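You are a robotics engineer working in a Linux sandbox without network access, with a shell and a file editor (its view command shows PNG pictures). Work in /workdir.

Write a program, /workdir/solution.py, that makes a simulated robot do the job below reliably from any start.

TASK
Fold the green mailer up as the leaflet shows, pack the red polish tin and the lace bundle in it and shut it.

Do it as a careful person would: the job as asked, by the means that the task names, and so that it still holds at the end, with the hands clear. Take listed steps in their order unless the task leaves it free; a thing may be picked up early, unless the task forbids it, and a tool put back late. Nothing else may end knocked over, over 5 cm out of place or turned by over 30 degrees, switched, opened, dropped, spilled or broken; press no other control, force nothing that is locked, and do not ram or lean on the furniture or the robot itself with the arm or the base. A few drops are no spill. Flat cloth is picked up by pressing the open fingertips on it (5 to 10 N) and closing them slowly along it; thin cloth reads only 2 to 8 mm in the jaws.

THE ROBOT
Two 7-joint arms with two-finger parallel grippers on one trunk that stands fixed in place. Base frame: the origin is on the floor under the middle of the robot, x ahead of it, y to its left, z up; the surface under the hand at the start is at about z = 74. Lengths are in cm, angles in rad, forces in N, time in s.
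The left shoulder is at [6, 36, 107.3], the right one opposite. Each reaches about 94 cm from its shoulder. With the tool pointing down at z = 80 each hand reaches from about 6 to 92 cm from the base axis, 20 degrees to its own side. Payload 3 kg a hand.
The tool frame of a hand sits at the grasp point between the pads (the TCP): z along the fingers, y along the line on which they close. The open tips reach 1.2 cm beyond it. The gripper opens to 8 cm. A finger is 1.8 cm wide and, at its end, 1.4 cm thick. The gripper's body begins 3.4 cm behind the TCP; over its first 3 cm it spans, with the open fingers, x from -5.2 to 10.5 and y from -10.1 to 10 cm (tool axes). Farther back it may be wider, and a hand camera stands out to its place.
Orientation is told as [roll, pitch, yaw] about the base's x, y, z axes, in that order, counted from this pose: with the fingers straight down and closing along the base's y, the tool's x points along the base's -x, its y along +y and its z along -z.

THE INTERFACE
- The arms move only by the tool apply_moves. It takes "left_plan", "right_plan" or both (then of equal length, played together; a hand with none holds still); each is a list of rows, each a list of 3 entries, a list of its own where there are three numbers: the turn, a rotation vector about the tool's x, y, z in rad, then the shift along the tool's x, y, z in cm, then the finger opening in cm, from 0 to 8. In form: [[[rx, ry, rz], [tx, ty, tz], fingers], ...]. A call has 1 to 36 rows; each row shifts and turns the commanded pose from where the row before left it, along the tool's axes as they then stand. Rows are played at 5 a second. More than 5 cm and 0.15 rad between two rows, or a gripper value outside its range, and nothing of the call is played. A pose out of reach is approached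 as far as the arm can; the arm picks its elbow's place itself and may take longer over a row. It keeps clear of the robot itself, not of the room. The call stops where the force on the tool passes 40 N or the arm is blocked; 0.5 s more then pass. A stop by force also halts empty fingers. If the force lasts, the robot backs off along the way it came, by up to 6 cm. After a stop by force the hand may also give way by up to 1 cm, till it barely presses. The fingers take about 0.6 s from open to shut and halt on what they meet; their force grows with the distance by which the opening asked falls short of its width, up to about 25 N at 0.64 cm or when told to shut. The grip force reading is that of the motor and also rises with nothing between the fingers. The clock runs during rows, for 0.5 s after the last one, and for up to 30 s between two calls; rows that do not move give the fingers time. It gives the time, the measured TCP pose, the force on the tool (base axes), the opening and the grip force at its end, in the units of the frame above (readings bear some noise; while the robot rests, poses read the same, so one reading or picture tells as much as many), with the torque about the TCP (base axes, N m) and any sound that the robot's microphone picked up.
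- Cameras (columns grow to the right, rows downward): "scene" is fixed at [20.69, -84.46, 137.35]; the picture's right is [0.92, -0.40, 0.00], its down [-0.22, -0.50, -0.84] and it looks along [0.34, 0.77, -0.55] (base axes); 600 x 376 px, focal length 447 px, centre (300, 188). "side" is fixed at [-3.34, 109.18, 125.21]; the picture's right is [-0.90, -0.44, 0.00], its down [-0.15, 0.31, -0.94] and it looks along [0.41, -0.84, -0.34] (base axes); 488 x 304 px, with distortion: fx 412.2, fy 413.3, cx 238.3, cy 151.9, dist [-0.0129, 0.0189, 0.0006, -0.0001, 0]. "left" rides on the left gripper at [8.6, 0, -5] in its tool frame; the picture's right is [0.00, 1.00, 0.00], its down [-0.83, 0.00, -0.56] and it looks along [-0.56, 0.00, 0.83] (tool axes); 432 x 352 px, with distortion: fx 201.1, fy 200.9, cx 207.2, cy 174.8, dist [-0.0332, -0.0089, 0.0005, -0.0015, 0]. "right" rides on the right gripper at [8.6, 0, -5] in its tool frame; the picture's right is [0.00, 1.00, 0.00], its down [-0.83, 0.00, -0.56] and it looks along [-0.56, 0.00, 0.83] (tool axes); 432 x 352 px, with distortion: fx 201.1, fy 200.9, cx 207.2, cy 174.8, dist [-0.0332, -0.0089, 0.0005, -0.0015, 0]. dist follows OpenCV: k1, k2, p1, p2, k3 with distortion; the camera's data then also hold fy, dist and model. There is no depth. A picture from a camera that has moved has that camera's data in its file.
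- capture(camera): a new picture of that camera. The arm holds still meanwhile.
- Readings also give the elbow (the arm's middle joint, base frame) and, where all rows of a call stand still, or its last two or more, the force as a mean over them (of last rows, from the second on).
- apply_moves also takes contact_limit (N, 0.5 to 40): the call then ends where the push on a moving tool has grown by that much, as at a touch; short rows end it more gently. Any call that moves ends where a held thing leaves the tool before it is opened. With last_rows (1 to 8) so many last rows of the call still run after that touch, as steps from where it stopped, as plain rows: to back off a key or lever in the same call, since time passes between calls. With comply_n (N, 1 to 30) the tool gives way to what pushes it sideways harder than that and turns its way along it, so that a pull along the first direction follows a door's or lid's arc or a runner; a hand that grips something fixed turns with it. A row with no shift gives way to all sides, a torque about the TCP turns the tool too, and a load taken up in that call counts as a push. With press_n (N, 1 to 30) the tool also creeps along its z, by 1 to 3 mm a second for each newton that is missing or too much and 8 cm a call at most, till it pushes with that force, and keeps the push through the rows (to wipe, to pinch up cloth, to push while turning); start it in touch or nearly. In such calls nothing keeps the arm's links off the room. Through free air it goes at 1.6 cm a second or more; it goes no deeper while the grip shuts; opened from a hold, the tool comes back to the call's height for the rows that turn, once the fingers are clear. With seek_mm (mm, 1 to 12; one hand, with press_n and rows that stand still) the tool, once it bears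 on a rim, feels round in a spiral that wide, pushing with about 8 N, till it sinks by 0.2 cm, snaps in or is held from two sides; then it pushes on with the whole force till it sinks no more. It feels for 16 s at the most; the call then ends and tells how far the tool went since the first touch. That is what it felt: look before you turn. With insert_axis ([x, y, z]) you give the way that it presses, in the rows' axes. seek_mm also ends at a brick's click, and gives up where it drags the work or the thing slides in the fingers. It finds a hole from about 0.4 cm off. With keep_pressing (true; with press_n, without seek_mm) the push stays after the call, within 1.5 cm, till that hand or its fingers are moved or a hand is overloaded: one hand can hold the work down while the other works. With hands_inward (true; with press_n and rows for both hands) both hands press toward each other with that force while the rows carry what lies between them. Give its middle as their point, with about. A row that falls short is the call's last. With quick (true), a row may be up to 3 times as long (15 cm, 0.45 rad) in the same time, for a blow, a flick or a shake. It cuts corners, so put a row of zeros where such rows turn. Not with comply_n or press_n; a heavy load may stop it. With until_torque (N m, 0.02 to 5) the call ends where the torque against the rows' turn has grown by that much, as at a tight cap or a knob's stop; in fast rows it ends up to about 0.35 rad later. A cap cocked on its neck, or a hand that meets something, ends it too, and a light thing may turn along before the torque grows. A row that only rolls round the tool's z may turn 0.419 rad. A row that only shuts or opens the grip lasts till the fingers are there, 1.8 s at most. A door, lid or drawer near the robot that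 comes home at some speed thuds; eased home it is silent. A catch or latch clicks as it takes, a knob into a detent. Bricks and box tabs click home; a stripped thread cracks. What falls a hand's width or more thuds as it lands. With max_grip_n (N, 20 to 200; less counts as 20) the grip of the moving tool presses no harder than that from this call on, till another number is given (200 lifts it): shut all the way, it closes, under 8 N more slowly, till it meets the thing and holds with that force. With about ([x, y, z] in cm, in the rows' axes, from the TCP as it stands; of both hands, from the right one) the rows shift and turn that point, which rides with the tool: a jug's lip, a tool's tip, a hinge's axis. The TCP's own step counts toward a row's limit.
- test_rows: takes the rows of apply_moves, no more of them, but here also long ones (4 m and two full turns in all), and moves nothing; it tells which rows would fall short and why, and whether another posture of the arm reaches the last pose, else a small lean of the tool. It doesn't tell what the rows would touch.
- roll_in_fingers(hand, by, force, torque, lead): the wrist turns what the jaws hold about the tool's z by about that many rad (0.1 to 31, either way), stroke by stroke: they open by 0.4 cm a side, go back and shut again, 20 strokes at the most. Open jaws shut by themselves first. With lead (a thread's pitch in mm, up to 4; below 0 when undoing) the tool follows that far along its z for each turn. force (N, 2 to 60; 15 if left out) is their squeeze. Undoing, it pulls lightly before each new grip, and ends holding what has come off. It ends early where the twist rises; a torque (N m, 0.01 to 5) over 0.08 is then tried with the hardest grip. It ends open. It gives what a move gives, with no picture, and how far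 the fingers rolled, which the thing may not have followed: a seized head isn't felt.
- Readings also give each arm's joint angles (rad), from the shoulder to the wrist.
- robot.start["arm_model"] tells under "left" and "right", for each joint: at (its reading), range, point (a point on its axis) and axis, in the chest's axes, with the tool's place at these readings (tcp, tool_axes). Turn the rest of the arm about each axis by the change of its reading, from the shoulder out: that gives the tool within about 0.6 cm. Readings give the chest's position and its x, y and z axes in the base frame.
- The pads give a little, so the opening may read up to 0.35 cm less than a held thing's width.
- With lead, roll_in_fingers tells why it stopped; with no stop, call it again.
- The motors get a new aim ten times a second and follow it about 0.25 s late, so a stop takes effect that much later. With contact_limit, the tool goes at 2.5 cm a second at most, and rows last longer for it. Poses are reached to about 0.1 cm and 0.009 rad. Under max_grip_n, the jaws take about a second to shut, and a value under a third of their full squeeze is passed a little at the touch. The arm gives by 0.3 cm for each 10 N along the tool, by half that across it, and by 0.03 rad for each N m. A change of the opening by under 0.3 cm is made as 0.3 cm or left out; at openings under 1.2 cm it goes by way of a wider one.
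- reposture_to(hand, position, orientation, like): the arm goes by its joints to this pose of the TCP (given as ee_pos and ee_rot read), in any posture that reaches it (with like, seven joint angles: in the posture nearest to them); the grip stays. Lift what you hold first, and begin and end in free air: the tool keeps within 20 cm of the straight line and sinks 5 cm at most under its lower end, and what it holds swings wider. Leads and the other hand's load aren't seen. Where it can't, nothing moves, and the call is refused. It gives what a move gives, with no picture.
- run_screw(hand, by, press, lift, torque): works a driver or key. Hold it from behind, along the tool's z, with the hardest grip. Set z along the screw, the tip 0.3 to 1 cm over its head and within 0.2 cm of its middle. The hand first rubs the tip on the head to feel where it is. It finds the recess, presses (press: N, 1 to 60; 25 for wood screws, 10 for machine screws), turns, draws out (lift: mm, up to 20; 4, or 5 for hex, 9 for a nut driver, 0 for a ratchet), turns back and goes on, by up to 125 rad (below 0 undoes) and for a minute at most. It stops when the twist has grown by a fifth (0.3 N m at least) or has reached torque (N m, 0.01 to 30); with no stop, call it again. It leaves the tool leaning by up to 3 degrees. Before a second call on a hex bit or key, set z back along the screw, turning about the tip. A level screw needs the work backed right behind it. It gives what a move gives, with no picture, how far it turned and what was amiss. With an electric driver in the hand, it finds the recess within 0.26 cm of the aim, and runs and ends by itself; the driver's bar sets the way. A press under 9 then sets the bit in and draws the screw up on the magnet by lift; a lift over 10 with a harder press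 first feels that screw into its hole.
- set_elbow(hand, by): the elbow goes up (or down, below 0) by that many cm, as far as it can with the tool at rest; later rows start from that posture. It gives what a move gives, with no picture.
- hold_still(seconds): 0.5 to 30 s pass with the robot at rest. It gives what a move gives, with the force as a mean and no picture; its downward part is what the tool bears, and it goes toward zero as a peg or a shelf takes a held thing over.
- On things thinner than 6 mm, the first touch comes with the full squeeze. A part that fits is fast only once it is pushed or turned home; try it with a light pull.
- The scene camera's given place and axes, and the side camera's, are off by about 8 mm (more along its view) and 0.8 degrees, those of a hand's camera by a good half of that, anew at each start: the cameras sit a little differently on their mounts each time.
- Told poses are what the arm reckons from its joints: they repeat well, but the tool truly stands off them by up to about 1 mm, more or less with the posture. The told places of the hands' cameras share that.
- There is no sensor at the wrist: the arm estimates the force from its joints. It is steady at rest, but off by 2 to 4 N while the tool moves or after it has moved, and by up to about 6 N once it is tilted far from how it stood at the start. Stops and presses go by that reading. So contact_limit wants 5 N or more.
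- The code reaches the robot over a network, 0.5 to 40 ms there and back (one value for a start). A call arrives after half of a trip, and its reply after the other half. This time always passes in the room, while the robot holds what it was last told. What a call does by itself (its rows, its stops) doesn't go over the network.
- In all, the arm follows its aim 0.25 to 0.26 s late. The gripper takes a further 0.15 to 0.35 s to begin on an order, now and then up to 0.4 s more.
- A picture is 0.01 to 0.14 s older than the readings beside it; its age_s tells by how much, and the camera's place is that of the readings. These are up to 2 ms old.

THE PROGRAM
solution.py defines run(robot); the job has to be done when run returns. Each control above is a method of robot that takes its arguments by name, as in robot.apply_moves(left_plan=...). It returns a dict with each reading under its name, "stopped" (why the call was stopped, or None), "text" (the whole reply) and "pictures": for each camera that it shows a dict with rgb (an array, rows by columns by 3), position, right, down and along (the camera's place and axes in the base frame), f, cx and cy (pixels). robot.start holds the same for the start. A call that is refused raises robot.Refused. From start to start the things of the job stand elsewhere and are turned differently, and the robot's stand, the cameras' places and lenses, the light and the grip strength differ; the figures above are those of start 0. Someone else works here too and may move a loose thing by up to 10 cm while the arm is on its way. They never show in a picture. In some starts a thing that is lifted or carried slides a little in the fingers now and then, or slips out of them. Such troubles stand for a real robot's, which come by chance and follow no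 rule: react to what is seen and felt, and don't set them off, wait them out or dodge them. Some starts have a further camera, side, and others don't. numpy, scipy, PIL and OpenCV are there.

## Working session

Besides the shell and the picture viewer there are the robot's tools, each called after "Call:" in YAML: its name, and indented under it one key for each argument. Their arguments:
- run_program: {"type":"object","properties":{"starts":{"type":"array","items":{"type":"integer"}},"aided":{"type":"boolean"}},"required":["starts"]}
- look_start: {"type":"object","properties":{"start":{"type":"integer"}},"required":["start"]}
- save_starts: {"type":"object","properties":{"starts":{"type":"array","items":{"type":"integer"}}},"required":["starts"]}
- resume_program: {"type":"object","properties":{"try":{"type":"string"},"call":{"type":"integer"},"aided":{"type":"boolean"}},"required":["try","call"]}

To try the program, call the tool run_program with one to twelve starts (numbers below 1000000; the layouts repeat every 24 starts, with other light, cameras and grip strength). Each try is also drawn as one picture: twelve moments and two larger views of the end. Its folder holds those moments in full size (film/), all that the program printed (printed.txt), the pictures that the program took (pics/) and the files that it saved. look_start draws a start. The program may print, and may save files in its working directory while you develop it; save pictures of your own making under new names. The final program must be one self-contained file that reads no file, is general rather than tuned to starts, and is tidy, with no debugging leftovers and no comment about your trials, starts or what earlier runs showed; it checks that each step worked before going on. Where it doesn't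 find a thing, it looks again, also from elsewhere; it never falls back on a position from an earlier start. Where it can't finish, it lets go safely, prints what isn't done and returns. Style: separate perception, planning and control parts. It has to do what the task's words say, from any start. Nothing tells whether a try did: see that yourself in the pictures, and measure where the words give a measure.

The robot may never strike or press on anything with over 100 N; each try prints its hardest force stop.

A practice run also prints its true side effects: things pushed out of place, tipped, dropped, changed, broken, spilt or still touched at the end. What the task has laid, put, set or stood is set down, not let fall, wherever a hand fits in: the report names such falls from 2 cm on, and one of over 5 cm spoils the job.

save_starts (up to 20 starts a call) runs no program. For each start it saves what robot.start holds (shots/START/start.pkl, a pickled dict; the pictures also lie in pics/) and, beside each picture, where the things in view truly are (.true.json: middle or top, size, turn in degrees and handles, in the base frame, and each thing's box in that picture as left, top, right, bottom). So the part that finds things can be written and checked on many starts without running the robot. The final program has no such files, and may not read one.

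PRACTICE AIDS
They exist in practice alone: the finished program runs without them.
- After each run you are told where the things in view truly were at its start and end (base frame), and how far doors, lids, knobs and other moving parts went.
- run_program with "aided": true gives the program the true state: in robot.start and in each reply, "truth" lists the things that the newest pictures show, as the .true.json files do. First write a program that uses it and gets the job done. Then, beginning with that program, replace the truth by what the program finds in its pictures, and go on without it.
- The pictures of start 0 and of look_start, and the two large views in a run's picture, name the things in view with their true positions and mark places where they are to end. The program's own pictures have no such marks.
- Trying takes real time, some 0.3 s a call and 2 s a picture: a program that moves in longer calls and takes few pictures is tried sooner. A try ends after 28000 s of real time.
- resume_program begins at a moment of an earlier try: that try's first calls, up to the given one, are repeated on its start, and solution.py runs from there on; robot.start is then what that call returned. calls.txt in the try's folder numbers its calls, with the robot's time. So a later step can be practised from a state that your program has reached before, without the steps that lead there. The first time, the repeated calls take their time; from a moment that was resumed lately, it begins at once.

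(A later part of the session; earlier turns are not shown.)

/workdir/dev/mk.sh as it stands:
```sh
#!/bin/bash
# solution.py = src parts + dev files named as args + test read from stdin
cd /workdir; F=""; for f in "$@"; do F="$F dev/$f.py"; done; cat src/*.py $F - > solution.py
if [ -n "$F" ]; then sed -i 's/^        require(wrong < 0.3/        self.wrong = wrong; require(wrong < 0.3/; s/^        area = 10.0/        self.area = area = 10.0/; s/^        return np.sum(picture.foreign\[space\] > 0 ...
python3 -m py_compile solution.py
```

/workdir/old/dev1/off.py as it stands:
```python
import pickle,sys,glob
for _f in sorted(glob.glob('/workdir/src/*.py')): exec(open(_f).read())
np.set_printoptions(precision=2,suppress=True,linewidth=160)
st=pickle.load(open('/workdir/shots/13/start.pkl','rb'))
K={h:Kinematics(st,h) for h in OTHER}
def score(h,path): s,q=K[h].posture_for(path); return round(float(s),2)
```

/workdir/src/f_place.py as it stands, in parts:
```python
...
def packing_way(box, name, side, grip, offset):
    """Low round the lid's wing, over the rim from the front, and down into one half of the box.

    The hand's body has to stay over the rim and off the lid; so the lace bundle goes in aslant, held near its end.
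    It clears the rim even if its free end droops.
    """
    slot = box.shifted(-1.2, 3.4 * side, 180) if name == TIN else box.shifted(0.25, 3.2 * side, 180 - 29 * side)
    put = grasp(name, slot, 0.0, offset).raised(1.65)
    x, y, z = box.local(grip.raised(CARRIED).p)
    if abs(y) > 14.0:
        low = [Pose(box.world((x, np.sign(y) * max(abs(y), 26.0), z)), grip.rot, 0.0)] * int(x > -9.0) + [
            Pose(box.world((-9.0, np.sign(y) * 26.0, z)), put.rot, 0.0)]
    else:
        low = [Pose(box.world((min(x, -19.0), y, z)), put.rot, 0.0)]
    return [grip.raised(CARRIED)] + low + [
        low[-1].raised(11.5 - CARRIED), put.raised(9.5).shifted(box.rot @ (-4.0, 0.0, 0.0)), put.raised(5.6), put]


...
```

```bash
cd /workdir; cat tmp/inside.py; cat tmp/inside2.py
```

```text
exec(open('/workdir/dev/off.py').read())
rows=[]
for pat in sys.argv[1:]:
  for d in sorted(glob.glob('/workdir/runs/%s*'%pat)):
    try: R=records(d)
    except Exception: continue
    got={}
    for r in R:
        T=r['T']; m=T.get('green mailer')
        if not m or 'lid' not in T or T['lid'].get('now',0)>20: continue
        M=Frame(*m['centre'][:2],wrap(m['yaw']+90))
        for k,n in (('lace bundle',LACE),('red polish tin',TIN)):
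            if k in T:
                t=T[k]; c=M.local(np.array(t['centre']))
                if abs(c[0])<4 and abs(c[1])<8 and c[2]<1.6:
                    p=M.local(Frame(*t['centre'][:2],t['yaw']).world(SHAPES[n].reshape(-1,3)))
                    got.setdefault(n,[]).append((c[0],c[1],p[:,0].min(),p[:,0].max(),abs(p[:,1]).max()))
    if len(got)==2: rows.append((got[LACE][-1][2],d[-12:],np.array(got[LACE][0]),np.array(got[LACE][-1]),np.array(got[TIN][-1])[[0,1,2,4]]))
rows.sort(key=lambda r:r[0])
for r in rows[:9]+rows[len(rows)//2:][:1]+rows[-3:]: print(*r[1:])
print(len(rows))
exec(open('/workdir/dev/off.py').read())
rows=[]
for pat in sys.argv[1:]:
  for d in sorted(glob.glob('/workdir/runs/%s*'%pat)):
    try: R=records(d)
    except Exception: continue
    a=b=None
    for r in R:
        T=r['T']; m=T.get('green mailer')
        if not m or 'lid' not in T or 'lace bundle' not in T: continue
        M=Frame(*m['centre'][:2],wrap(m['yaw']+90)); c=M.local(np.array(T['lace bundle']['centre']))[:2]
        if T['lid']['now']<20: a=c
        else: b=c
    if a is not None and b is not None: rows.append((b[0]-a[0],d[-12:],a,b))
rows.sort(key=lambda r:r[0])
for r in rows[:8]+rows[-2:]: print('%.2f'%r[0],*r[1:])
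print(len(rows))
```

```bash
cd /workdir && cat src/c_site.py; grep -n "SHAPES\|^WIDTH\|^OFFSET\|^RADIUS" src/*.py | head; python3 tmp/inside.py 099 093
```

```text
class Site:
    """The table's top (least and greatest x and y) and the frame at the foot of the leaflet's face."""

    LEAFLET_HALF, LEAFLET_DEPTH, LEAFLET_HEIGHT, LEAFLET_LEAN = 21.0, 19.3, 26.5, 27.0

    def __init__(self, low, high, leaflet):
        self.low, self.high, self.leaflet = np.array(low, float), np.array(high, float), leaflet

    @classmethod
    def leaflet_corners(cls, leaflet):
        """The corners of the leaflet's face, then those of its stand."""
        half, high = cls.LEAFLET_HALF, cls.LEAFLET_HEIGHT
        back = high * sin(cls.LEAFLET_LEAN) / cos(cls.LEAFLET_LEAN)
        return leaflet.world([(0, -half, 0), (0, half, 0), (back, half, high), (back, -half, high),
                              (cls.LEAFLET_DEPTH, -half, 0), (cls.LEAFLET_DEPTH, half, 0)])

    def inset(self, point):
        """How far a point lies inside the table's edges."""
        return float(min(*(point[:2] - self.low), *(self.high - point[:2])))

    def leaflet_gap(self, points):
        """How near the nearest of some points comes to the leaflet."""
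        x, y, z = self.leaflet.local(points).T
        gaps = np.array([z * sin(self.LEAFLET_LEAN) - x * cos(self.LEAFLET_LEAN), x - self.LEAFLET_DEPTH,
                         np.abs(y) - self.LEAFLET_HALF, z - self.LEAFLET_HEIGHT])
        return float((np.linalg.norm(np.maximum(gaps, 0.0), axis=0) + np.minimum(gaps.max(axis=0), 0.0)).min())


src/a_base.py:21:WIDTH, RADIUS = {TIN: 5.4, LACE: 2.4}, {TIN: 2.7, LACE: 5.1}
src/a_base.py:22:OFFSET = {TIN: 0.0, LACE: 3.0}      # how far from its middle a thing is gripped for packing
src/c_zeyes.py:138:SHAPES = {
src/c_zeyes.py:300:        points = self.things[name].world(SHAPES[name].reshape(-1, 3))
src/c_zeyes.py:316:        level, shape = picture.foreign, SHAPES[name] + (0.0, 0.0, floor)
093_start102 [-0.39 -2.37 -5.08  4.29  5.78] [-0.37 -2.42 -5.06  4.31  5.83] [-1.27  3.14 -3.98  5.84]
099_start117 [ 0.18 -3.31 -4.64  5.01  6.44] [ 0.11 -3.2  -4.74  4.97  6.25] [-1.22  3.46 -3.93  6.16]
099_start113 [ 0.22 -3.15 -4.61  5.04  6.28] [ 0.16 -3.   -4.73  5.04  5.98] [-0.78  3.46 -3.5   6.15]
093_start103 [ 0.23 -3.05 -4.63  5.09  6.11] [ 0.15 -2.9  -4.7   5.01  5.95] [-1.28  3.44 -4.    6.14]
099_start116 [ 0.32 -3.16 -4.57  5.2   6.15] [ 0.24 -2.95 -4.67  5.15  5.86] [-1.23  3.07 -3.95  5.77]
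099_start121 [ 0.3  -3.01 -4.53  5.12  6.14] [ 0.26 -2.92 -4.59  5.12  5.97] [-1.15  3.22 -3.85  5.94]
099_start112 [ 0.18 -3.51 -4.61  4.97  6.71] [ 0.28 -3.39 -4.55  5.1   6.52] [-1.28  3.34 -3.99  6.04]
093_start107 [ 0.46 -2.78 -4.36  5.29  5.91] [ 0.34 -2.59 -4.52  5.19  5.64] [-0.98  3.35 -3.68  6.07]
093_start105 [ 0.44 -2.98 -4.38  5.26  6.1 ] [ 0.35 -2.89 -4.5   5.21  5.94] [-1.28  3.34 -3.99  6.05]
093_start108 [ 0.43 -3.08 -4.36  5.22  6.27] [ 0.36 -2.99 -4.43  5.15  6.18] [-1.47  3.23 -4.18  5.93]
/093_start98 [ 0.48 -3.32 -4.34  5.31  6.45] [ 0.46 -3.27 -4.36  5.28  6.4 ] [-1.51  2.82 -4.21  5.53]
/093_start99 [ 0.47 -3.18 -4.32  5.26  6.38] [ 0.5  -3.07 -4.32  5.33  6.19] [-1.15  3.22 -3.87  5.93]
093_start100 [ 0.49 -3.12 -4.33  5.32  6.25] [ 0.49 -3.02 -4.3   5.29  6.22] [-1.4   2.95 -4.12  5.64]
24
```

```bash
cd /workdir && sed -i 's/box.shifted(0.25, 3.2 \* side, 180 - 29 \* side)/box.shifted(0.3, 2.8 * side, 180 - 36 * side)/' src/f_place.py && grep -n "180 - 36" src/f_place.py && dev/mk.sh tr <<< "TRIES=4" && timeout 570 python3 tmp/plan.py
```

```text
131:    slot = box.shifted(-1.2, 3.4 * side, 180) if name == TIN else box.shifted(0.3, 2.8 * side, 180 - 36 * side)
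0 (45,11,18) fr:(39,4,17) ba:(45,7,32) 1:(53,8,2) -1:(50,5,-3) cl:(50,23,-8)[0.23] R-1/180/-90> {0s} ->(61,42)0.73 0.42L ->(49,-39)0.42 0.53R 59s
1 (36,15,-11) st:(42,7,32) fr:(36,1,22) ba:(42,7,32) 1:(53,8,-3) -1:(50,8,-8) pa:(53,8,2) cl:(47,-4,-13)[0.22] R-1/180/-90> {1s} ->(46,54)0.60 0.59L 0.00None 40s
2 (38,-9,20) st:(45,7,32) fr:(39,4,17) ba:(45,7,32) 1:(53,8,2) -1:(53,5,2) cl:(53,23,-8) R-1/180/-90> {0s} ->(40,45)0.46 0.45L ->(37,-45)0.35 0.46R 53s
3 (49,1,-15) st:(45,7,32) fr:(39,4,17) ba:(45,7,32) 1:(53,8,2) -1:(50,5,-3) cl:(47,-4,-13) R-1/180/-90> {1s} ->(40,45)0.62 0.45L 0.56R 51s
4 (59,7,21) st:(54,7,42) fr:(54,7,22) ba:(54,7,47) 1:(53,8,2) -1:(56,8,2) R-1/180/-90> {1s} 0.54L ->(58,-36)0.52 0.46R 13s
5 (41,-3,-26) st:(45,7,32) fr:(42,7,27) 1:(53,8,2) -1:(53,8,7) cl:(47,5,-3) L1/0/-90>(51,7,17) R-1/180/-90> {4s} ->(64,39)0.65 0.31L ->(43,-36)0.47 0.35R 20s
6 (60,6,-17) st:(45,7,32) fr:(45,7,27) ba:(45,7,32) 1:(53,8,2) -1:(53,8,7) cl:(50,11,-3) R-1/180/-90> {1s} ->(43,48)0.33 0.43L ->(58,-36)0.59 0.48R 11s
7 (51,-6,-16) st:(45,7,32) fr:(45,7,37) 1:(53,8,2) -1:(53,8,7) cl:(50,11,-3) R-1/180/-90> {1s} ->(37,48)0.49 0.27L 0.00None 12s
8 (36,13,1) st:(42,7,27) fr:(39,1,12) ba:(42,7,32) 1:(53,8,-3) -1:(47,8,-3) pa:(53,8,2) cl:(53,29,-3)[0.25] R-1/180/-90> {1s} ->(64,39)0.47 0.45L ->(46,-39)0.62 0.37R 113s
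9 (57,-2,-71) st:(45,7,32) fr:(42,7,27) 1:(53,8,2) -1:(53,8,7) cl:(47,5,-3) R-1/0/-90>(51,7,32) R-1/180/-90> {3s} ->(37,51)0.61 0.39L 0.41R 18s
10 (41,-2,7) st:(42,7,27) fr:(39,13,42) 1:(53,8,2) -1:(50,8,-8) pa:(53,8,2) cl:(53,20,2)[0.23] R-1/180/-90> {1s} ->(46,48)0.68 0.60L ->(40,-42)0.48 0.45R 23s
11 (63,10,-95) st:(48,7,32) fr:(48,7,22) ba:(48,7,37) 1:(53,8,2) -1:(53,8,7) cl:(50,8,-3) R-1/0/-90>(54,7,-28) R-1/180/-90> {65s} ->(46,48)0.61 0.50L 0.59R 74s
12 (41,-6,-33) st:(45,7,32) fr:(42,7,27) 1:(53,8,2) -1:(53,8,7) cl:(53,17,-3) L1/0/-90>(51,-1,32) R-1/180/-90> {3s} ->(61,42)0.68 0.28L ->(40,-39)0.41 0.58R 23s
13 (51,9,7) st:(45,7,32) fr:(45,7,22) ba:(45,7,32) 1:(53,8,2) -1:(53,8,7) cl:(47,5,-3) R-1/180/-90> {1s} ->(61,42)0.54 0.28L ->(46,-36)0.66 0.45R 15s
14 (52,14,-18) st:(48,7,32) fr:(45,7,32) 1:(53,8,2) -1:(53,8,7) cl:(50,8,-3) R-1/0/-90> R-1/180/-90> {1s} ->(46,48)0.44 0.50L ->(58,-36)0.54 0.47R 11s
15 (61,-3,42) st:(48,7,32) fr:(48,7,27) ba:(48,7,37) 1:(53,8,2) -1:(53,8,7) cl:(53,8,-3) L1/0/-90>(54,-1,32) R-1/180/-90> {4s} ->(64,39)0.49 0.31L ->(55,-36)0.47 0.70R 13s
16 (45,4,-15) st:(39,7,12)[0.25] fr:(36,-2,7)[0.19] ba:(45,13,32) 1:(53,8,2) -1:(44,29,2)[0.13] pa:(53,8,-3) cl:(53,26,-3)[0.15] R-1/180/-90> {1s} ->(40,48)0.27 0.46L ->(40,-45)0.33 0.33R 117s
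17 (58,5,66) st:(45,7,32) fr:(42,7,22) 1:(53,8,2) -1:(53,8,7) cl:(44,2,-3) L1/0/-90>(51,-1,32) R-1/180/-90> {19s} ->(37,48)0.62 0.27L ->(55,-36)0.41 0.71R 46s
18 (44,-13,-8) st:(45,7,32) fr:(39,4,17) ba:(45,7,32) 1:(53,8,2) -1:(50,5,-3) cl:(50,23,-18)[0.18] R-1/180/-90> {1s} ->(67,36)0.45 0.48L ->(49,-51)0.61 0.59R 73s
19 (45,-11,121) st:(45,7,32) fr:(45,7,27) ba:(45,7,32) 1:(53,8,2) -1:(53,8,7) cl:(53,11,2) L-1/0/-90>(40,7,32) R-1/180/-90> {2s} ->(43,48)0.51 0.43L 0.66R 12s
20 (52,-9,119) st:(45,7,32) fr:(45,7,27) ba:(45,7,32) 1:(53,8,2) -1:(53,8,7) cl:(47,5,-3) L-1/0/-90>(40,7,32) R-1/180/-90> {15s} ->(67,39)0.70 0.28L ->(55,-36)0.47 0.70R 35s
21 (55,10,153) st:(42,7,27) fr:(39,1,17) ba:(42,7,32) 1:(53,8,-3) -1:(47,8,-3) pa:(53,8,2) cl:(53,29,-3)[0.22] L-1/0/-90> R-1/180/-90> {1s} ->(61,48)0.62 0.44L 0.29R 108s
22 (54,1,7) st:(48,7,32) fr:(48,7,17) ba:(48,7,37) 1:(53,8,2) -1:(53,8,7) cl:(50,2,-8) R-1/180/-90> {1s} ->(64,39)0.66 0.31L 0.25R 17s
23 (45,2,115) st:(45,7,32) fr:(42,10,37) 1:(53,8,2) -1:(53,8,7) cl:(53,17,-3) L-1/0/-90>(40,7,32) R-1/180/-90> {2s} ->(40,48)0.30 0.31L ->(40,-36)0.52 0.47R 20s
```

Call:
run_program:
  starts: [122,123,124,125,126,127,128,129,130,131,132,133]
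  aided: true

```text
start 122: the program ran to its end; ended at 1011 s after 583 calls; force stops 0; side effects: none; picture: runs/102_start122/film.png
truly, at the start (base frame, cm): green mailer middle [37.9, -9.0, 74.1], turned -70.0 degrees; red polish tin middle [40.4, 20.0, 75.0], turned -69.0 degrees; green mailer inside top [38.3, -8.9, 74.3], turned -70.0 degrees; lace bundle middle [43.0, -40.1, 74.8], turned -10.0 degrees; green mailer right inner wall middle [44.7, -27.8, 74.1], turned to 0.0 degrees (shut 90.0, open 0.0); green mailer right wall top middle [43.5, -24.5, 74.1], turned to 0.0 degrees (shut 90.0, open 0.0); green mailer right outer wall middle [42.3, -21.3, 74.1], turned to -0.0 degrees (shut 90.0, open 0.0); green mailer left lid wing middle [50.6, 7.3, 74.1], turned to 0.0 degrees (shut 90.0, open 0.0); green mailer right front ear middle [33.8, -23.3, 74.1], turned to -0.0 degrees (shut 90.0, open 0.0); green mailer left back ear middle [42.0, 5.2, 74.1], turned to 0.0 degrees (shut 90.0, open 0.0); green mailer lid middle [54.3, -3.1, 74.1], turned to -0.0 degrees (shut 90.0, open 0.0); green mailer right back ear middle [50.1, -17.4, 74.1], turned to 0.0 degrees (shut 90.0, open 0.0); leaflet middle [72.3, -36.6, 87.3], turned -109.0 degrees; green mailer tuck flap middle [62.1, -0.3, 74.1], turned to -0.0 degrees (shut 90.0, open 0.0); green mailer back wall middle [46.2, -6.0, 74.1], turned to -0.0 degrees (shut 90.0, open 0.0); green mailer left outer wall middle [33.5, 3.2, 74.1], turned to -0.0 degrees (shut 90.0, open 0.0)
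truly, at the end (base frame, cm): green mailer middle [52.3, 23.0, 74.1], turned -98.0 degrees; red polish tin middle [51.2, 26.4, 75.3], turned -76.0 degrees; green mailer inside top [52.7, 22.9, 74.3], turned -98.0 degrees; lace bundle middle [52.4, 20.4, 75.1], turned -151.0 degrees; green mailer left wall top middle [53.6, 32.4, 80.5], turned to 87.4 degrees (shut 90.0, open 0.0); green mailer left front ear middle [50.4, 32.8, 77.2], turned to 89.5 degrees (shut 90.0, open 0.0); green mailer left lid wing middle [53.5, 31.4, 77.9], turned to 94.5 degrees (shut 90.0, open 0.0); green mailer left outer wall middle [53.6, 32.7, 77.3], turned to 89.6 degrees (shut 90.0, open 0.0); green mailer left inner wall middle [53.5, 32.0, 77.4], turned to 92.0 degrees (shut 90.0, open 0.0); green mailer lid middle [52.3, 23.0, 80.2], turned to 91.2 degrees (shut 90.0, open 0.0); green mailer left back ear middle [56.6, 32.0, 77.1], turned to 89.5 degrees (shut 90.0, open 0.0); green mailer front wall middle [46.7, 23.7, 77.3], turned to 89.2 degrees (shut 90.0, open 0.0); green mailer tuck flap middle [47.0, 23.7, 77.2], turned to 88.4 degrees (shut 90.0, open 0.0); green mailer back wall middle [57.8, 22.2, 77.3], turned to 91.2 degrees (shut 90.0, open 0.0); leaflet middle [72.3, -36.6, 87.3], turned -109.0 degrees; green mailer right wall top middle [51.0, 13.5, 80.5], turned to 87.8 degrees (shut 90.0, open 0.0)
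truly, parts that move: green mailer right inner wall turns from 90 (shut) to 0 (open) degrees: 0 at the start, 0 to 127.7 on the way, 91.5 at the end; green mailer right wall top turns from 90 (shut) to 0 (open) degrees: 0 at the start, -0.2 to 90.8 on the way, 87.8 at the end; green mailer right outer wall turns from 90 (shut) to 0 (open) degrees: -0 at the start, -11.3 to 90.5 on the way, 89.6 at the end; green mailer left lid wing turns from 90 (shut) to 0 (open) degrees: 0 at the start, 0 to 172 on the way, 94.5 at the end; green mailer right front ear turns from 90 (shut) to 0 (open) degrees: -0 at the start, -1.5 to 160.9 on the way, 89.5 at the end; green mailer left back ear turns from 90 (shut) to 0 (open) degrees: 0 at the start, -57.4 to 152.6 on the way, 89.5 at the end; green mailer lid turns from 90 (shut) to 0 (open) degrees: -0 at the start, -0.5 to 91.2 on the way, 91.2 at the end; green mailer right back ear turns from 90 (shut) to 0 (open) degrees: 0 at the start, -57.4 to 167.2 on the way, 89.5 at the end

start 123: the program ran to its end; ended at 981 s after 565 calls; force stops 0; side effects: none; picture: runs/102_start123/film.png
truly, at the start (base frame, cm): green mailer middle [48.9, 0.7, 74.1], turned -105.0 degrees; red polish tin middle [37.0, 31.4, 75.0], turned 75.0 degrees; green mailer inside top [49.3, 0.6, 74.3], turned -105.0 degrees; lace bundle middle [39.7, -38.5, 74.8], turned 166.0 degrees; green mailer left inner wall middle [54.2, 19.9, 74.1], turned to 0.0 degrees (shut 90.0, open 0.0); green mailer left front ear middle [43.7, 14.6, 74.1], turned to -0.0 degrees (shut 90.0, open 0.0); green mailer left wall top middle [53.3, 16.6, 74.1], turned to 0.0 degrees (shut 90.0, open 0.0); green mailer left outer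 wall middle [52.4, 13.2, 74.1], turned to -0.0 degrees (shut 90.0, open 0.0); green mailer left back ear middle [60.4, 10.0, 74.1], turned to 0.0 degrees (shut 90.0, open 0.0); green mailer front wall middle [40.5, 3.0, 74.1], turned to 0.0 degrees (shut 90.0, open 0.0); green mailer right inner wall middle [43.7, -18.5, 74.1], turned to 0.0 degrees (shut 90.0, open 0.0); green mailer right wall top middle [44.6, -15.2, 74.1], turned to 0.0 degrees (shut 90.0, open 0.0); green mailer back wall middle [57.4, -1.6, 74.1], turned to -0.0 degrees (shut 90.0, open 0.0); green mailer right back ear middle [54.1, -13.1, 74.1], turned to 0.0 degrees (shut 90.0, open 0.0); green mailer left lid wing middle [68.7, 6.7, 74.1], turned to 0.0 degrees (shut 90.0, open 0.0); green mailer right outer wall middle [45.5, -11.8, 74.1], turned to -0.0 degrees (shut 90.0, open 0.0)
truly, at the end (base frame, cm): green mailer middle [46.8, -3.7, 74.1], turned -103.0 degrees; green mailer inside top [47.2, -3.8, 74.3], turned -103.0 degrees; lace bundle middle [46.5, -6.4, 75.1], turned 23.0 degrees; green mailer right wall top middle [44.6, -13.0, 80.5], turned to 86.1 degrees (shut 90.0, open 0.0); green mailer right outer wall middle [44.5, -13.3, 77.3], turned to 89.6 degrees (shut 90.0, open 0.0); green mailer right back ear middle [47.6, -13.7, 77.1], turned to 89.5 degrees (shut 90.0, open 0.0); leaflet middle [76.3, -37.6, 87.3], turned -89.0 degrees; green mailer right lid wing middle [44.9, -12.2, 77.9], turned to 91.7 degrees (shut 90.0, open 0.0); green mailer right inner wall middle [44.7, -12.6, 77.4], turned to 93.2 degrees (shut 90.0, open 0.0); green mailer right front ear middle [41.5, -12.3, 77.2], turned to 89.5 degrees (shut 90.0, open 0.0)
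truly, parts that move: green mailer left inner wall turns from 90 (shut) to 0 (open) degrees: 0 at the start, 0 to 123.8 on the way, 91.7 at the end; green mailer left front ear turns from 90 (shut) to 0 (open) degrees: -0 at the start, -0 to 160.5 on the way, 89.5 at the end; green mailer left wall top turns from 90 (shut) to 0 (open) degrees: 0 at the start, 0 to 90.4 on the way, 87.7 at the end; green mailer left outer wall turns from 90 (shut) to 0 (open) degrees: -0 at the start, -1.4 to 90.5 on the way, 89.6 at the end; green mailer left back ear turns from 90 (shut) to 0 (open) degrees: 0 at the start, -54.3 to 151 on the way, 89.5 at the end; green mailer front wall turns from 90 (shut) to 0 (open) degrees: 0 at the start, 0 to 90.1 on the way, 89.4 at the end; green mailer right inner wall turns from 90 (shut) to 0 (open) degrees: 0 at the start, 0 to 131.6 on the way, 93.2 at the end; green mailer right wall top turns from 90 (shut) to 0 (open) degrees: 0 at the start, -0.2 to 89.7 on the way, 86.1 at the end

start 124: the program ran to its end; ended at 997 s after 576 calls; force stops 0; side effects: none; picture: runs/102_start124/film.png
truly, at the start (base frame, cm): green mailer middle [58.8, 7.1, 74.1], turned -69.0 degrees; red polish tin middle [69.5, 38.4, 75.0], turned 158.0 degrees; green mailer inside top [59.1, 7.3, 74.3], turned -69.0 degrees; lace bundle middle [57.2, -29.5, 74.8], turned -106.0 degrees; green mailer left inner wall middle [51.8, 25.8, 74.1], turned to 0.0 degrees (shut 90.0, open 0.0); green mailer left wall top middle [53.0, 22.6, 74.1], turned to 0.0 degrees (shut 90.0, open 0.0); green mailer left outer wall middle [54.2, 19.3, 74.1], turned to -0.0 degrees (shut 90.0, open 0.0); green mailer left back ear middle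 [62.7, 21.4, 74.1], turned to 0.0 degrees (shut 90.0, open 0.0); green mailer left front ear middle [46.4, 15.3, 74.1], turned to -0.0 degrees (shut 90.0, open 0.0); green mailer left lid wing middle [71.3, 23.6, 74.1], turned to 0.0 degrees (shut 90.0, open 0.0); green mailer right front ear middle [54.9, -7.1, 74.1], turned to -0.0 degrees (shut 90.0, open 0.0); green mailer back wall middle [67.0, 10.2, 74.1], turned to -0.0 degrees (shut 90.0, open 0.0); green mailer right inner wall middle [65.7, -11.5, 74.1], turned to 0.0 degrees (shut 90.0, open 0.0); green mailer front wall middle [50.5, 4.1, 74.1], turned to 0.0 degrees (shut 90.0, open 0.0); green mailer right wall top middle [64.5, -8.3, 74.1], turned to 0.0 degrees (shut 90.0, open 0.0); green mailer lid middle [75.1, 13.3, 74.1], turned to -0.0 degrees (shut 90.0, open 0.0)
truly, at the end (base frame, cm): green mailer middle [55.5, 7.4, 74.1], turned -87.0 degrees; red polish tin middle [54.1, 10.6, 75.3], turned 161.0 degrees; green mailer inside top [55.9, 7.4, 74.3], turned -87.0 degrees; lace bundle middle [56.0, 4.6, 75.1], turned -141.0 degrees; green mailer left wall top middle [55.0, 16.9, 80.5], turned to 87.8 degrees (shut 90.0, open 0.0); green mailer left front ear middle [51.9, 16.7, 77.2], turned to 89.5 degrees (shut 90.0, open 0.0); green mailer left outer wall middle [55.0, 17.2, 77.3], turned to 89.6 degrees (shut 90.0, open 0.0); green mailer left lid wing middle [55.2, 16.0, 77.9], turned to 92.7 degrees (shut 90.0, open 0.0); green mailer left inner wall middle [55.1, 16.5, 77.4], turned to 91.5 degrees (shut 90.0, open 0.0); green mailer left back ear middle [58.1, 17.0, 77.1], turned to 89.5 degrees (shut 90.0, open 0.0)
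truly, parts that move: green mailer left inner wall turns from 90 (shut) to 0 (open) degrees: 0 at the start, -0.4 to 126.5 on the way, 91.5 at the end; green mailer left wall top turns from 90 (shut) to 0 (open) degrees: 0 at the start, -0.6 to 90.7 on the way, 87.8 at the end; green mailer left outer wall turns from 90 (shut) to 0 (open) degrees: -0 at the start, -2.6 to 90.5 on the way, 89.6 at the end; green mailer left back ear turns from 90 (shut) to 0 (open) degrees: 0 at the start, -65.8 to 153.1 on the way, 89.5 at the end; green mailer left front ear turns from 90 (shut) to 0 (open) degrees: -0 at the start, -0 to 159.7 on the way, 89.5 at the end; green mailer left lid wing turns from 90 (shut) to 0 (open) degrees: 0 at the start, 0 to 172 on the way, 92.7 at the end; green mailer right front ear turns from 90 (shut) to 0 (open) degrees: -0 at the start, -0 to 162 on the way, 89.5 at the end; green mailer back wall turns from 90 (shut) to 0 (open) degrees: -0 at the start, -0.4 to 160.1 on the way, 91.1 at the end

start 125: the program ran to its end; ended at 1299 s after 790 calls; force stops 0; side effects: none; picture: runs/102_start125/film.png
truly, at the start (base frame, cm): green mailer middle [41.1, -2.9, 74.1], turned -116.0 degrees; red polish tin middle [60.8, 14.4, 75.0], turned -146.0 degrees; green mailer inside top [41.5, -3.0, 74.3], turned -116.0 degrees; lace bundle middle [43.9, -31.8, 74.8], turned 168.0 degrees; green mailer right lid wing middle [51.9, -20.5, 74.1], turned to 0.0 degrees (shut 90.0, open 0.0); green mailer right back ear middle [43.6, -17.4, 74.1], turned to 0.0 degrees (shut 90.0, open 0.0); green mailer right inner wall middle [32.3, -20.7, 74.1], turned to 0.0 degrees (shut 90.0, open 0.0); green mailer right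 wall top middle [33.8, -17.7, 74.1], turned to 0.0 degrees (shut 90.0, open 0.0); green mailer left inner wall middle [49.9, 15.0, 74.1], turned to 0.0 degrees (shut 90.0, open 0.0); green mailer right outer wall middle [35.4, -14.5, 74.1], turned to -0.0 degrees (shut 90.0, open 0.0); green mailer left back ear middle [54.2, 4.1, 74.1], turned to 0.0 degrees (shut 90.0, open 0.0); green mailer left wall top middle [48.4, 11.9, 74.1], turned to 0.0 degrees (shut 90.0, open 0.0); green mailer left lid wing middle [61.7, -0.7, 74.1], turned to 0.0 degrees (shut 90.0, open 0.0); green mailer left outer wall middle [46.9, 8.8, 74.1], turned to -0.0 degrees (shut 90.0, open 0.0); green mailer lid middle [56.8, -10.6, 74.1], turned to -0.0 degrees (shut 90.0, open 0.0); green mailer back wall middle [49.0, -6.8, 74.1], turned to -0.0 degrees (shut 90.0, open 0.0)
truly, at the end (base frame, cm): green mailer middle [46.4, 5.4, 74.1], turned -92.0 degrees; red polish tin middle [44.8, 9.2, 75.3], turned 167.0 degrees; green mailer inside top [46.8, 5.3, 74.3], turned -92.0 degrees; lace bundle middle [46.1, 2.6, 75.1], turned -148.0 degrees; green mailer left wall top middle [46.8, 14.9, 80.5], turned to 87.5 degrees (shut 90.0, open 0.0); green mailer left outer wall middle [46.8, 15.2, 77.3], turned to 89.6 degrees (shut 90.0, open 0.0); green mailer left front ear middle [43.6, 15.0, 77.2], turned to 89.5 degrees (shut 90.0, open 0.0); green mailer left lid wing middle [46.9, 14.0, 77.9], turned to 91.2 degrees (shut 90.0, open 0.0); green mailer left inner wall middle [46.8, 14.5, 77.4], turned to 91.9 degrees (shut 90.0, open 0.0); green mailer left back ear middle [49.9, 14.7, 77.1], turned to 89.5 degrees (shut 90.0, open 0.0)
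truly, parts that move: green mailer right lid wing turns from 90 (shut) to 0 (open) degrees: 0 at the start, 0 to 172 on the way, 91.9 at the end; green mailer right back ear turns from 90 (shut) to 0 (open) degrees: 0 at the start, -64.7 to 160 on the way, 89.5 at the end; green mailer right inner wall turns from 90 (shut) to 0 (open) degrees: 0 at the start, 0 to 133.7 on the way, 92.4 at the end; green mailer right wall top turns from 90 (shut) to 0 (open) degrees: 0 at the start, -0.2 to 90.3 on the way, 86.9 at the end; green mailer left inner wall turns from 90 (shut) to 0 (open) degrees: 0 at the start, 0 to 123.5 on the way, 91.9 at the end; green mailer right outer wall turns from 90 (shut) to 0 (open) degrees: -0 at the start, -1.2 to 90.5 on the way, 89.6 at the end; green mailer left back ear turns from 90 (shut) to 0 (open) degrees: 0 at the start, -64.7 to 152.5 on the way, 89.5 at the end; green mailer left wall top turns from 90 (shut) to 0 (open) degrees: 0 at the start, 0 to 90.3 on the way, 87.5 at the end

start 126: the program ran to its end; ended at 1044 s after 628 calls; force stops 0; side effects: none; picture: runs/102_start126/film.png
truly, at the start (base frame, cm): green mailer middle [60.2, 6.4, 74.1], turned -107.0 degrees; red polish tin middle [39.2, 31.8, 75.0], turned 134.0 degrees; green mailer inside top [60.6, 6.3, 74.3], turned -107.0 degrees; lace bundle middle [63.4, -25.1, 74.8], turned -164.0 degrees; green mailer left inner wall middle [65.9, 25.5, 74.1], turned to 0.0 degrees (shut 90.0, open 0.0); green mailer left wall top middle [65.0, 22.2, 74.1], turned to 0.0 degrees (shut 90.0, open 0.0); green mailer left front ear middle [55.4, 20.4, 74.1], turned to -0.0 degrees (shut 90.0, open 0.0); green mailer left outer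 wall middle [64.0, 18.9, 74.1], turned to -0.0 degrees (shut 90.0, open 0.0); green mailer left back ear middle [72.0, 15.4, 74.1], turned to 0.0 degrees (shut 90.0, open 0.0); green mailer right inner wall middle [54.5, -12.6, 74.1], turned to 0.0 degrees (shut 90.0, open 0.0); green mailer front wall middle [51.8, 9.0, 74.1], turned to 0.0 degrees (shut 90.0, open 0.0); green mailer right wall top middle [55.5, -9.4, 74.1], turned to 0.0 degrees (shut 90.0, open 0.0); green mailer right outer wall middle [56.5, -6.0, 74.1], turned to -0.0 degrees (shut 90.0, open 0.0); green mailer right back ear middle [65.1, -7.5, 74.1], turned to 0.0 degrees (shut 90.0, open 0.0); green mailer left lid wing middle [80.1, 12.0, 74.1], turned to 0.0 degrees (shut 90.0, open 0.0); green mailer back wall middle [68.7, 3.9, 74.1], turned to -0.0 degrees (shut 90.0, open 0.0)
truly, at the end (base frame, cm): green mailer middle [49.5, 11.1, 74.1], turned -93.0 degrees; red polish tin middle [48.3, 14.6, 75.3], turned 133.0 degrees; green mailer inside top [49.9, 11.1, 74.3], turned -93.0 degrees; lace bundle middle [49.8, 8.5, 75.1], turned -148.0 degrees; green mailer left wall top middle [50.0, 20.6, 80.5], turned to 87.7 degrees (shut 90.0, open 0.0); green mailer left outer wall middle [50.0, 20.9, 77.3], turned to 89.6 degrees (shut 90.0, open 0.0); green mailer left front ear middle [46.8, 20.7, 77.2], turned to 89.5 degrees (shut 90.0, open 0.0); green mailer left lid wing middle [50.0, 19.7, 77.9], turned to 92.4 degrees (shut 90.0, open 0.0); green mailer left inner wall middle [50.0, 20.2, 77.4], turned to 91.6 degrees (shut 90.0, open 0.0); green mailer left back ear middle [53.1, 20.4, 77.1], turned to 89.5 degrees (shut 90.0, open 0.0); green mailer lid middle [49.5, 11.1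, 80.2], turned to 91.2 degrees (shut 90.0, open 0.0); green mailer front wall middle [43.8, 11.4, 77.3], turned to 89.2 degrees (shut 90.0, open 0.0); green mailer tuck flap middle [44.1, 11.3, 77.2], turned to 88.4 degrees (shut 90.0, open 0.0)
truly, parts that move: green mailer left inner wall turns from 90 (shut) to 0 (open) degrees: 0 at the start, -0.2 to 125.6 on the way, 91.6 at the end; green mailer left wall top turns from 90 (shut) to 0 (open) degrees: 0 at the start, -0.3 to 90.6 on the way, 87.7 at the end; green mailer left front ear turns from 90 (shut) to 0 (open) degrees: -0 at the start, -0 to 166.7 on the way, 89.5 at the end; green mailer left outer wall turns from 90 (shut) to 0 (open) degrees: -0 at the start, -2.1 to 90.4 on the way, 89.6 at the end; green mailer left back ear turns from 90 (shut) to 0 (open) degrees: 0 at the start, -59.2 to 145.3 on the way, 89.5 at the end; green mailer right inner wall turns from 90 (shut) to 0 (open) degrees: 0 at the start, 0 to 133.2 on the way, 93 at the end; green mailer front wall turns from 90 (shut) to 0 (open) degrees: 0 at the start, 0 to 90.1 on the way, 89.2 at the end; green mailer right wall top turns from 90 (shut) to 0 (open) degrees: 0 at the start, -0.2 to 90.5 on the way, 86.4 at the end

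start 127: the program ran to its end; ended at 1021 s after 596 calls; force stops 0; side effects: none; picture: runs/102_start127/film.png
truly, at the start (base frame, cm): green mailer middle [51.4, -6.1, 74.1], turned -106.0 degrees; red polish tin middle [32.7, 30.9, 75.0], turned -167.0 degrees; green mailer inside top [51.8, -6.3, 74.3], turned -106.0 degrees; lace bundle middle [31.3, -23.5, 74.8], turned -19.0 degrees; green mailer right inner wall middle [45.9, -25.3, 74.1], turned to 0.0 degrees (shut 90.0, open 0.0); green mailer right wall top middle [46.8, -22.0, 74.1], turned to 0.0 degrees (shut 90.0, open 0.0); green mailer right outer wall middle [47.8, -18.6, 74.1], turned to -0.0 degrees (shut 90.0, open 0.0); green mailer right back ear middle [56.4, -20.1, 74.1], turned to 0.0 degrees (shut 90.0, open 0.0); green mailer right front ear middle [39.7, -15.2, 74.1], turned to -0.0 degrees (shut 90.0, open 0.0); green mailer right lid wing middle [65.1, -21.6, 74.1], turned to 0.0 degrees (shut 90.0, open 0.0); green mailer left inner wall middle [57.0, 13.0, 74.1], turned to 0.0 degrees (shut 90.0, open 0.0); green mailer back wall middle [59.9, -8.6, 74.1], turned to -0.0 degrees (shut 90.0, open 0.0); green mailer left wall top middle [56.0, 9.7, 74.1], turned to 0.0 degrees (shut 90.0, open 0.0); green mailer front wall middle [43.0, -3.7, 74.1], turned to 0.0 degrees (shut 90.0, open 0.0); green mailer left outer wall middle [55.0, 6.3, 74.1], turned to -0.0 degrees (shut 90.0, open 0.0); green mailer left front ear middle [46.4, 7.8, 74.1], turned to -0.0 degrees (shut 90.0, open 0.0)
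truly, at the end (base frame, cm): green mailer middle [49.4, 11.3, 74.1], turned -92.0 degrees; red polish tin middle [48.0, 14.7, 75.3], turned 145.0 degrees; green mailer inside top [49.8, 11.3, 74.3], turned -92.0 degrees; lace bundle middle [49.7, 8.9, 75.1], turned -145.0 degrees; green mailer left wall top middle [49.7, 20.8, 80.5], turned to 86.0 degrees (shut 90.0, open 0.0); green mailer left outer wall middle [49.7, 21.2, 77.3], turned to 89.6 degrees (shut 90.0, open 0.0); green mailer left front ear middle [46.6, 21.0, 77.2], turned to 89.5 degrees (shut 90.0, open 0.0); green mailer left lid wing middle [49.8, 19.9, 77.9], turned to 92.4 degrees (shut 90.0, open 0.0); green mailer left inner wall middle [49.7, 20.5, 77.4], turned to 93.3 degrees (shut 90.0, open 0.0); green mailer left back ear middle [52.8, 20.7, 77.1], turned to 89.5 degrees (shut 90.0, open 0.0); leaflet middle [72.3, -48.1, 87.3], turned -106.0 degrees; green mailer lid middle [49.4, 11.3, 80.2], turned to 91.5 degrees (shut 90.0, open 0.0); green mailer front wall middle [43.7, 11.6, 77.3], turned to 89.4 degrees (shut 90.0, open 0.0); green mailer tuck flap middle [44.0, 11.5, 77.2], turned to 88.1 degrees (shut 90.0, open 0.0)
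truly, parts that move: green mailer right inner wall turns from 90 (shut) to 0 (open) degrees: 0 at the start, 0 to 131.5 on the way, 92.7 at the end; green mailer right wall top turns from 90 (shut) to 0 (open) degrees: 0 at the start, -0.2 to 89.8 on the way, 86.6 at the end; green mailer right outer wall turns from 90 (shut) to 0 (open) degrees: -0 at the start, -10.1 to 90.5 on the way, 89.6 at the end; green mailer right back ear turns from 90 (shut) to 0 (open) degrees: 0 at the start, -62 to 162.9 on the way, 89.5 at the end; green mailer right front ear turns from 90 (shut) to 0 (open) degrees: -0 at the start, -0 to 162.6 on the way, 89.5 at the end; green mailer right lid wing turns from 90 (shut) to 0 (open) degrees: 0 at the start, -0.4 to 172 on the way, 92.1 at the end; green mailer left inner wall turns from 90 (shut) to 0 (open) degrees: 0 at the start, -0.1 to 125.8 on the way, 93.3 at the end; green mailer back wall turns from 90 (shut) to 0 (open) degrees: -0 at the start, -0.3 to 158.9 on the way, 90.9 at the end

start 128: the program ran to its end; ended at 1033 s after 610 calls; force stops 1, the hardest at 40 N; side effects: none; picture: runs/102_start128/film.png
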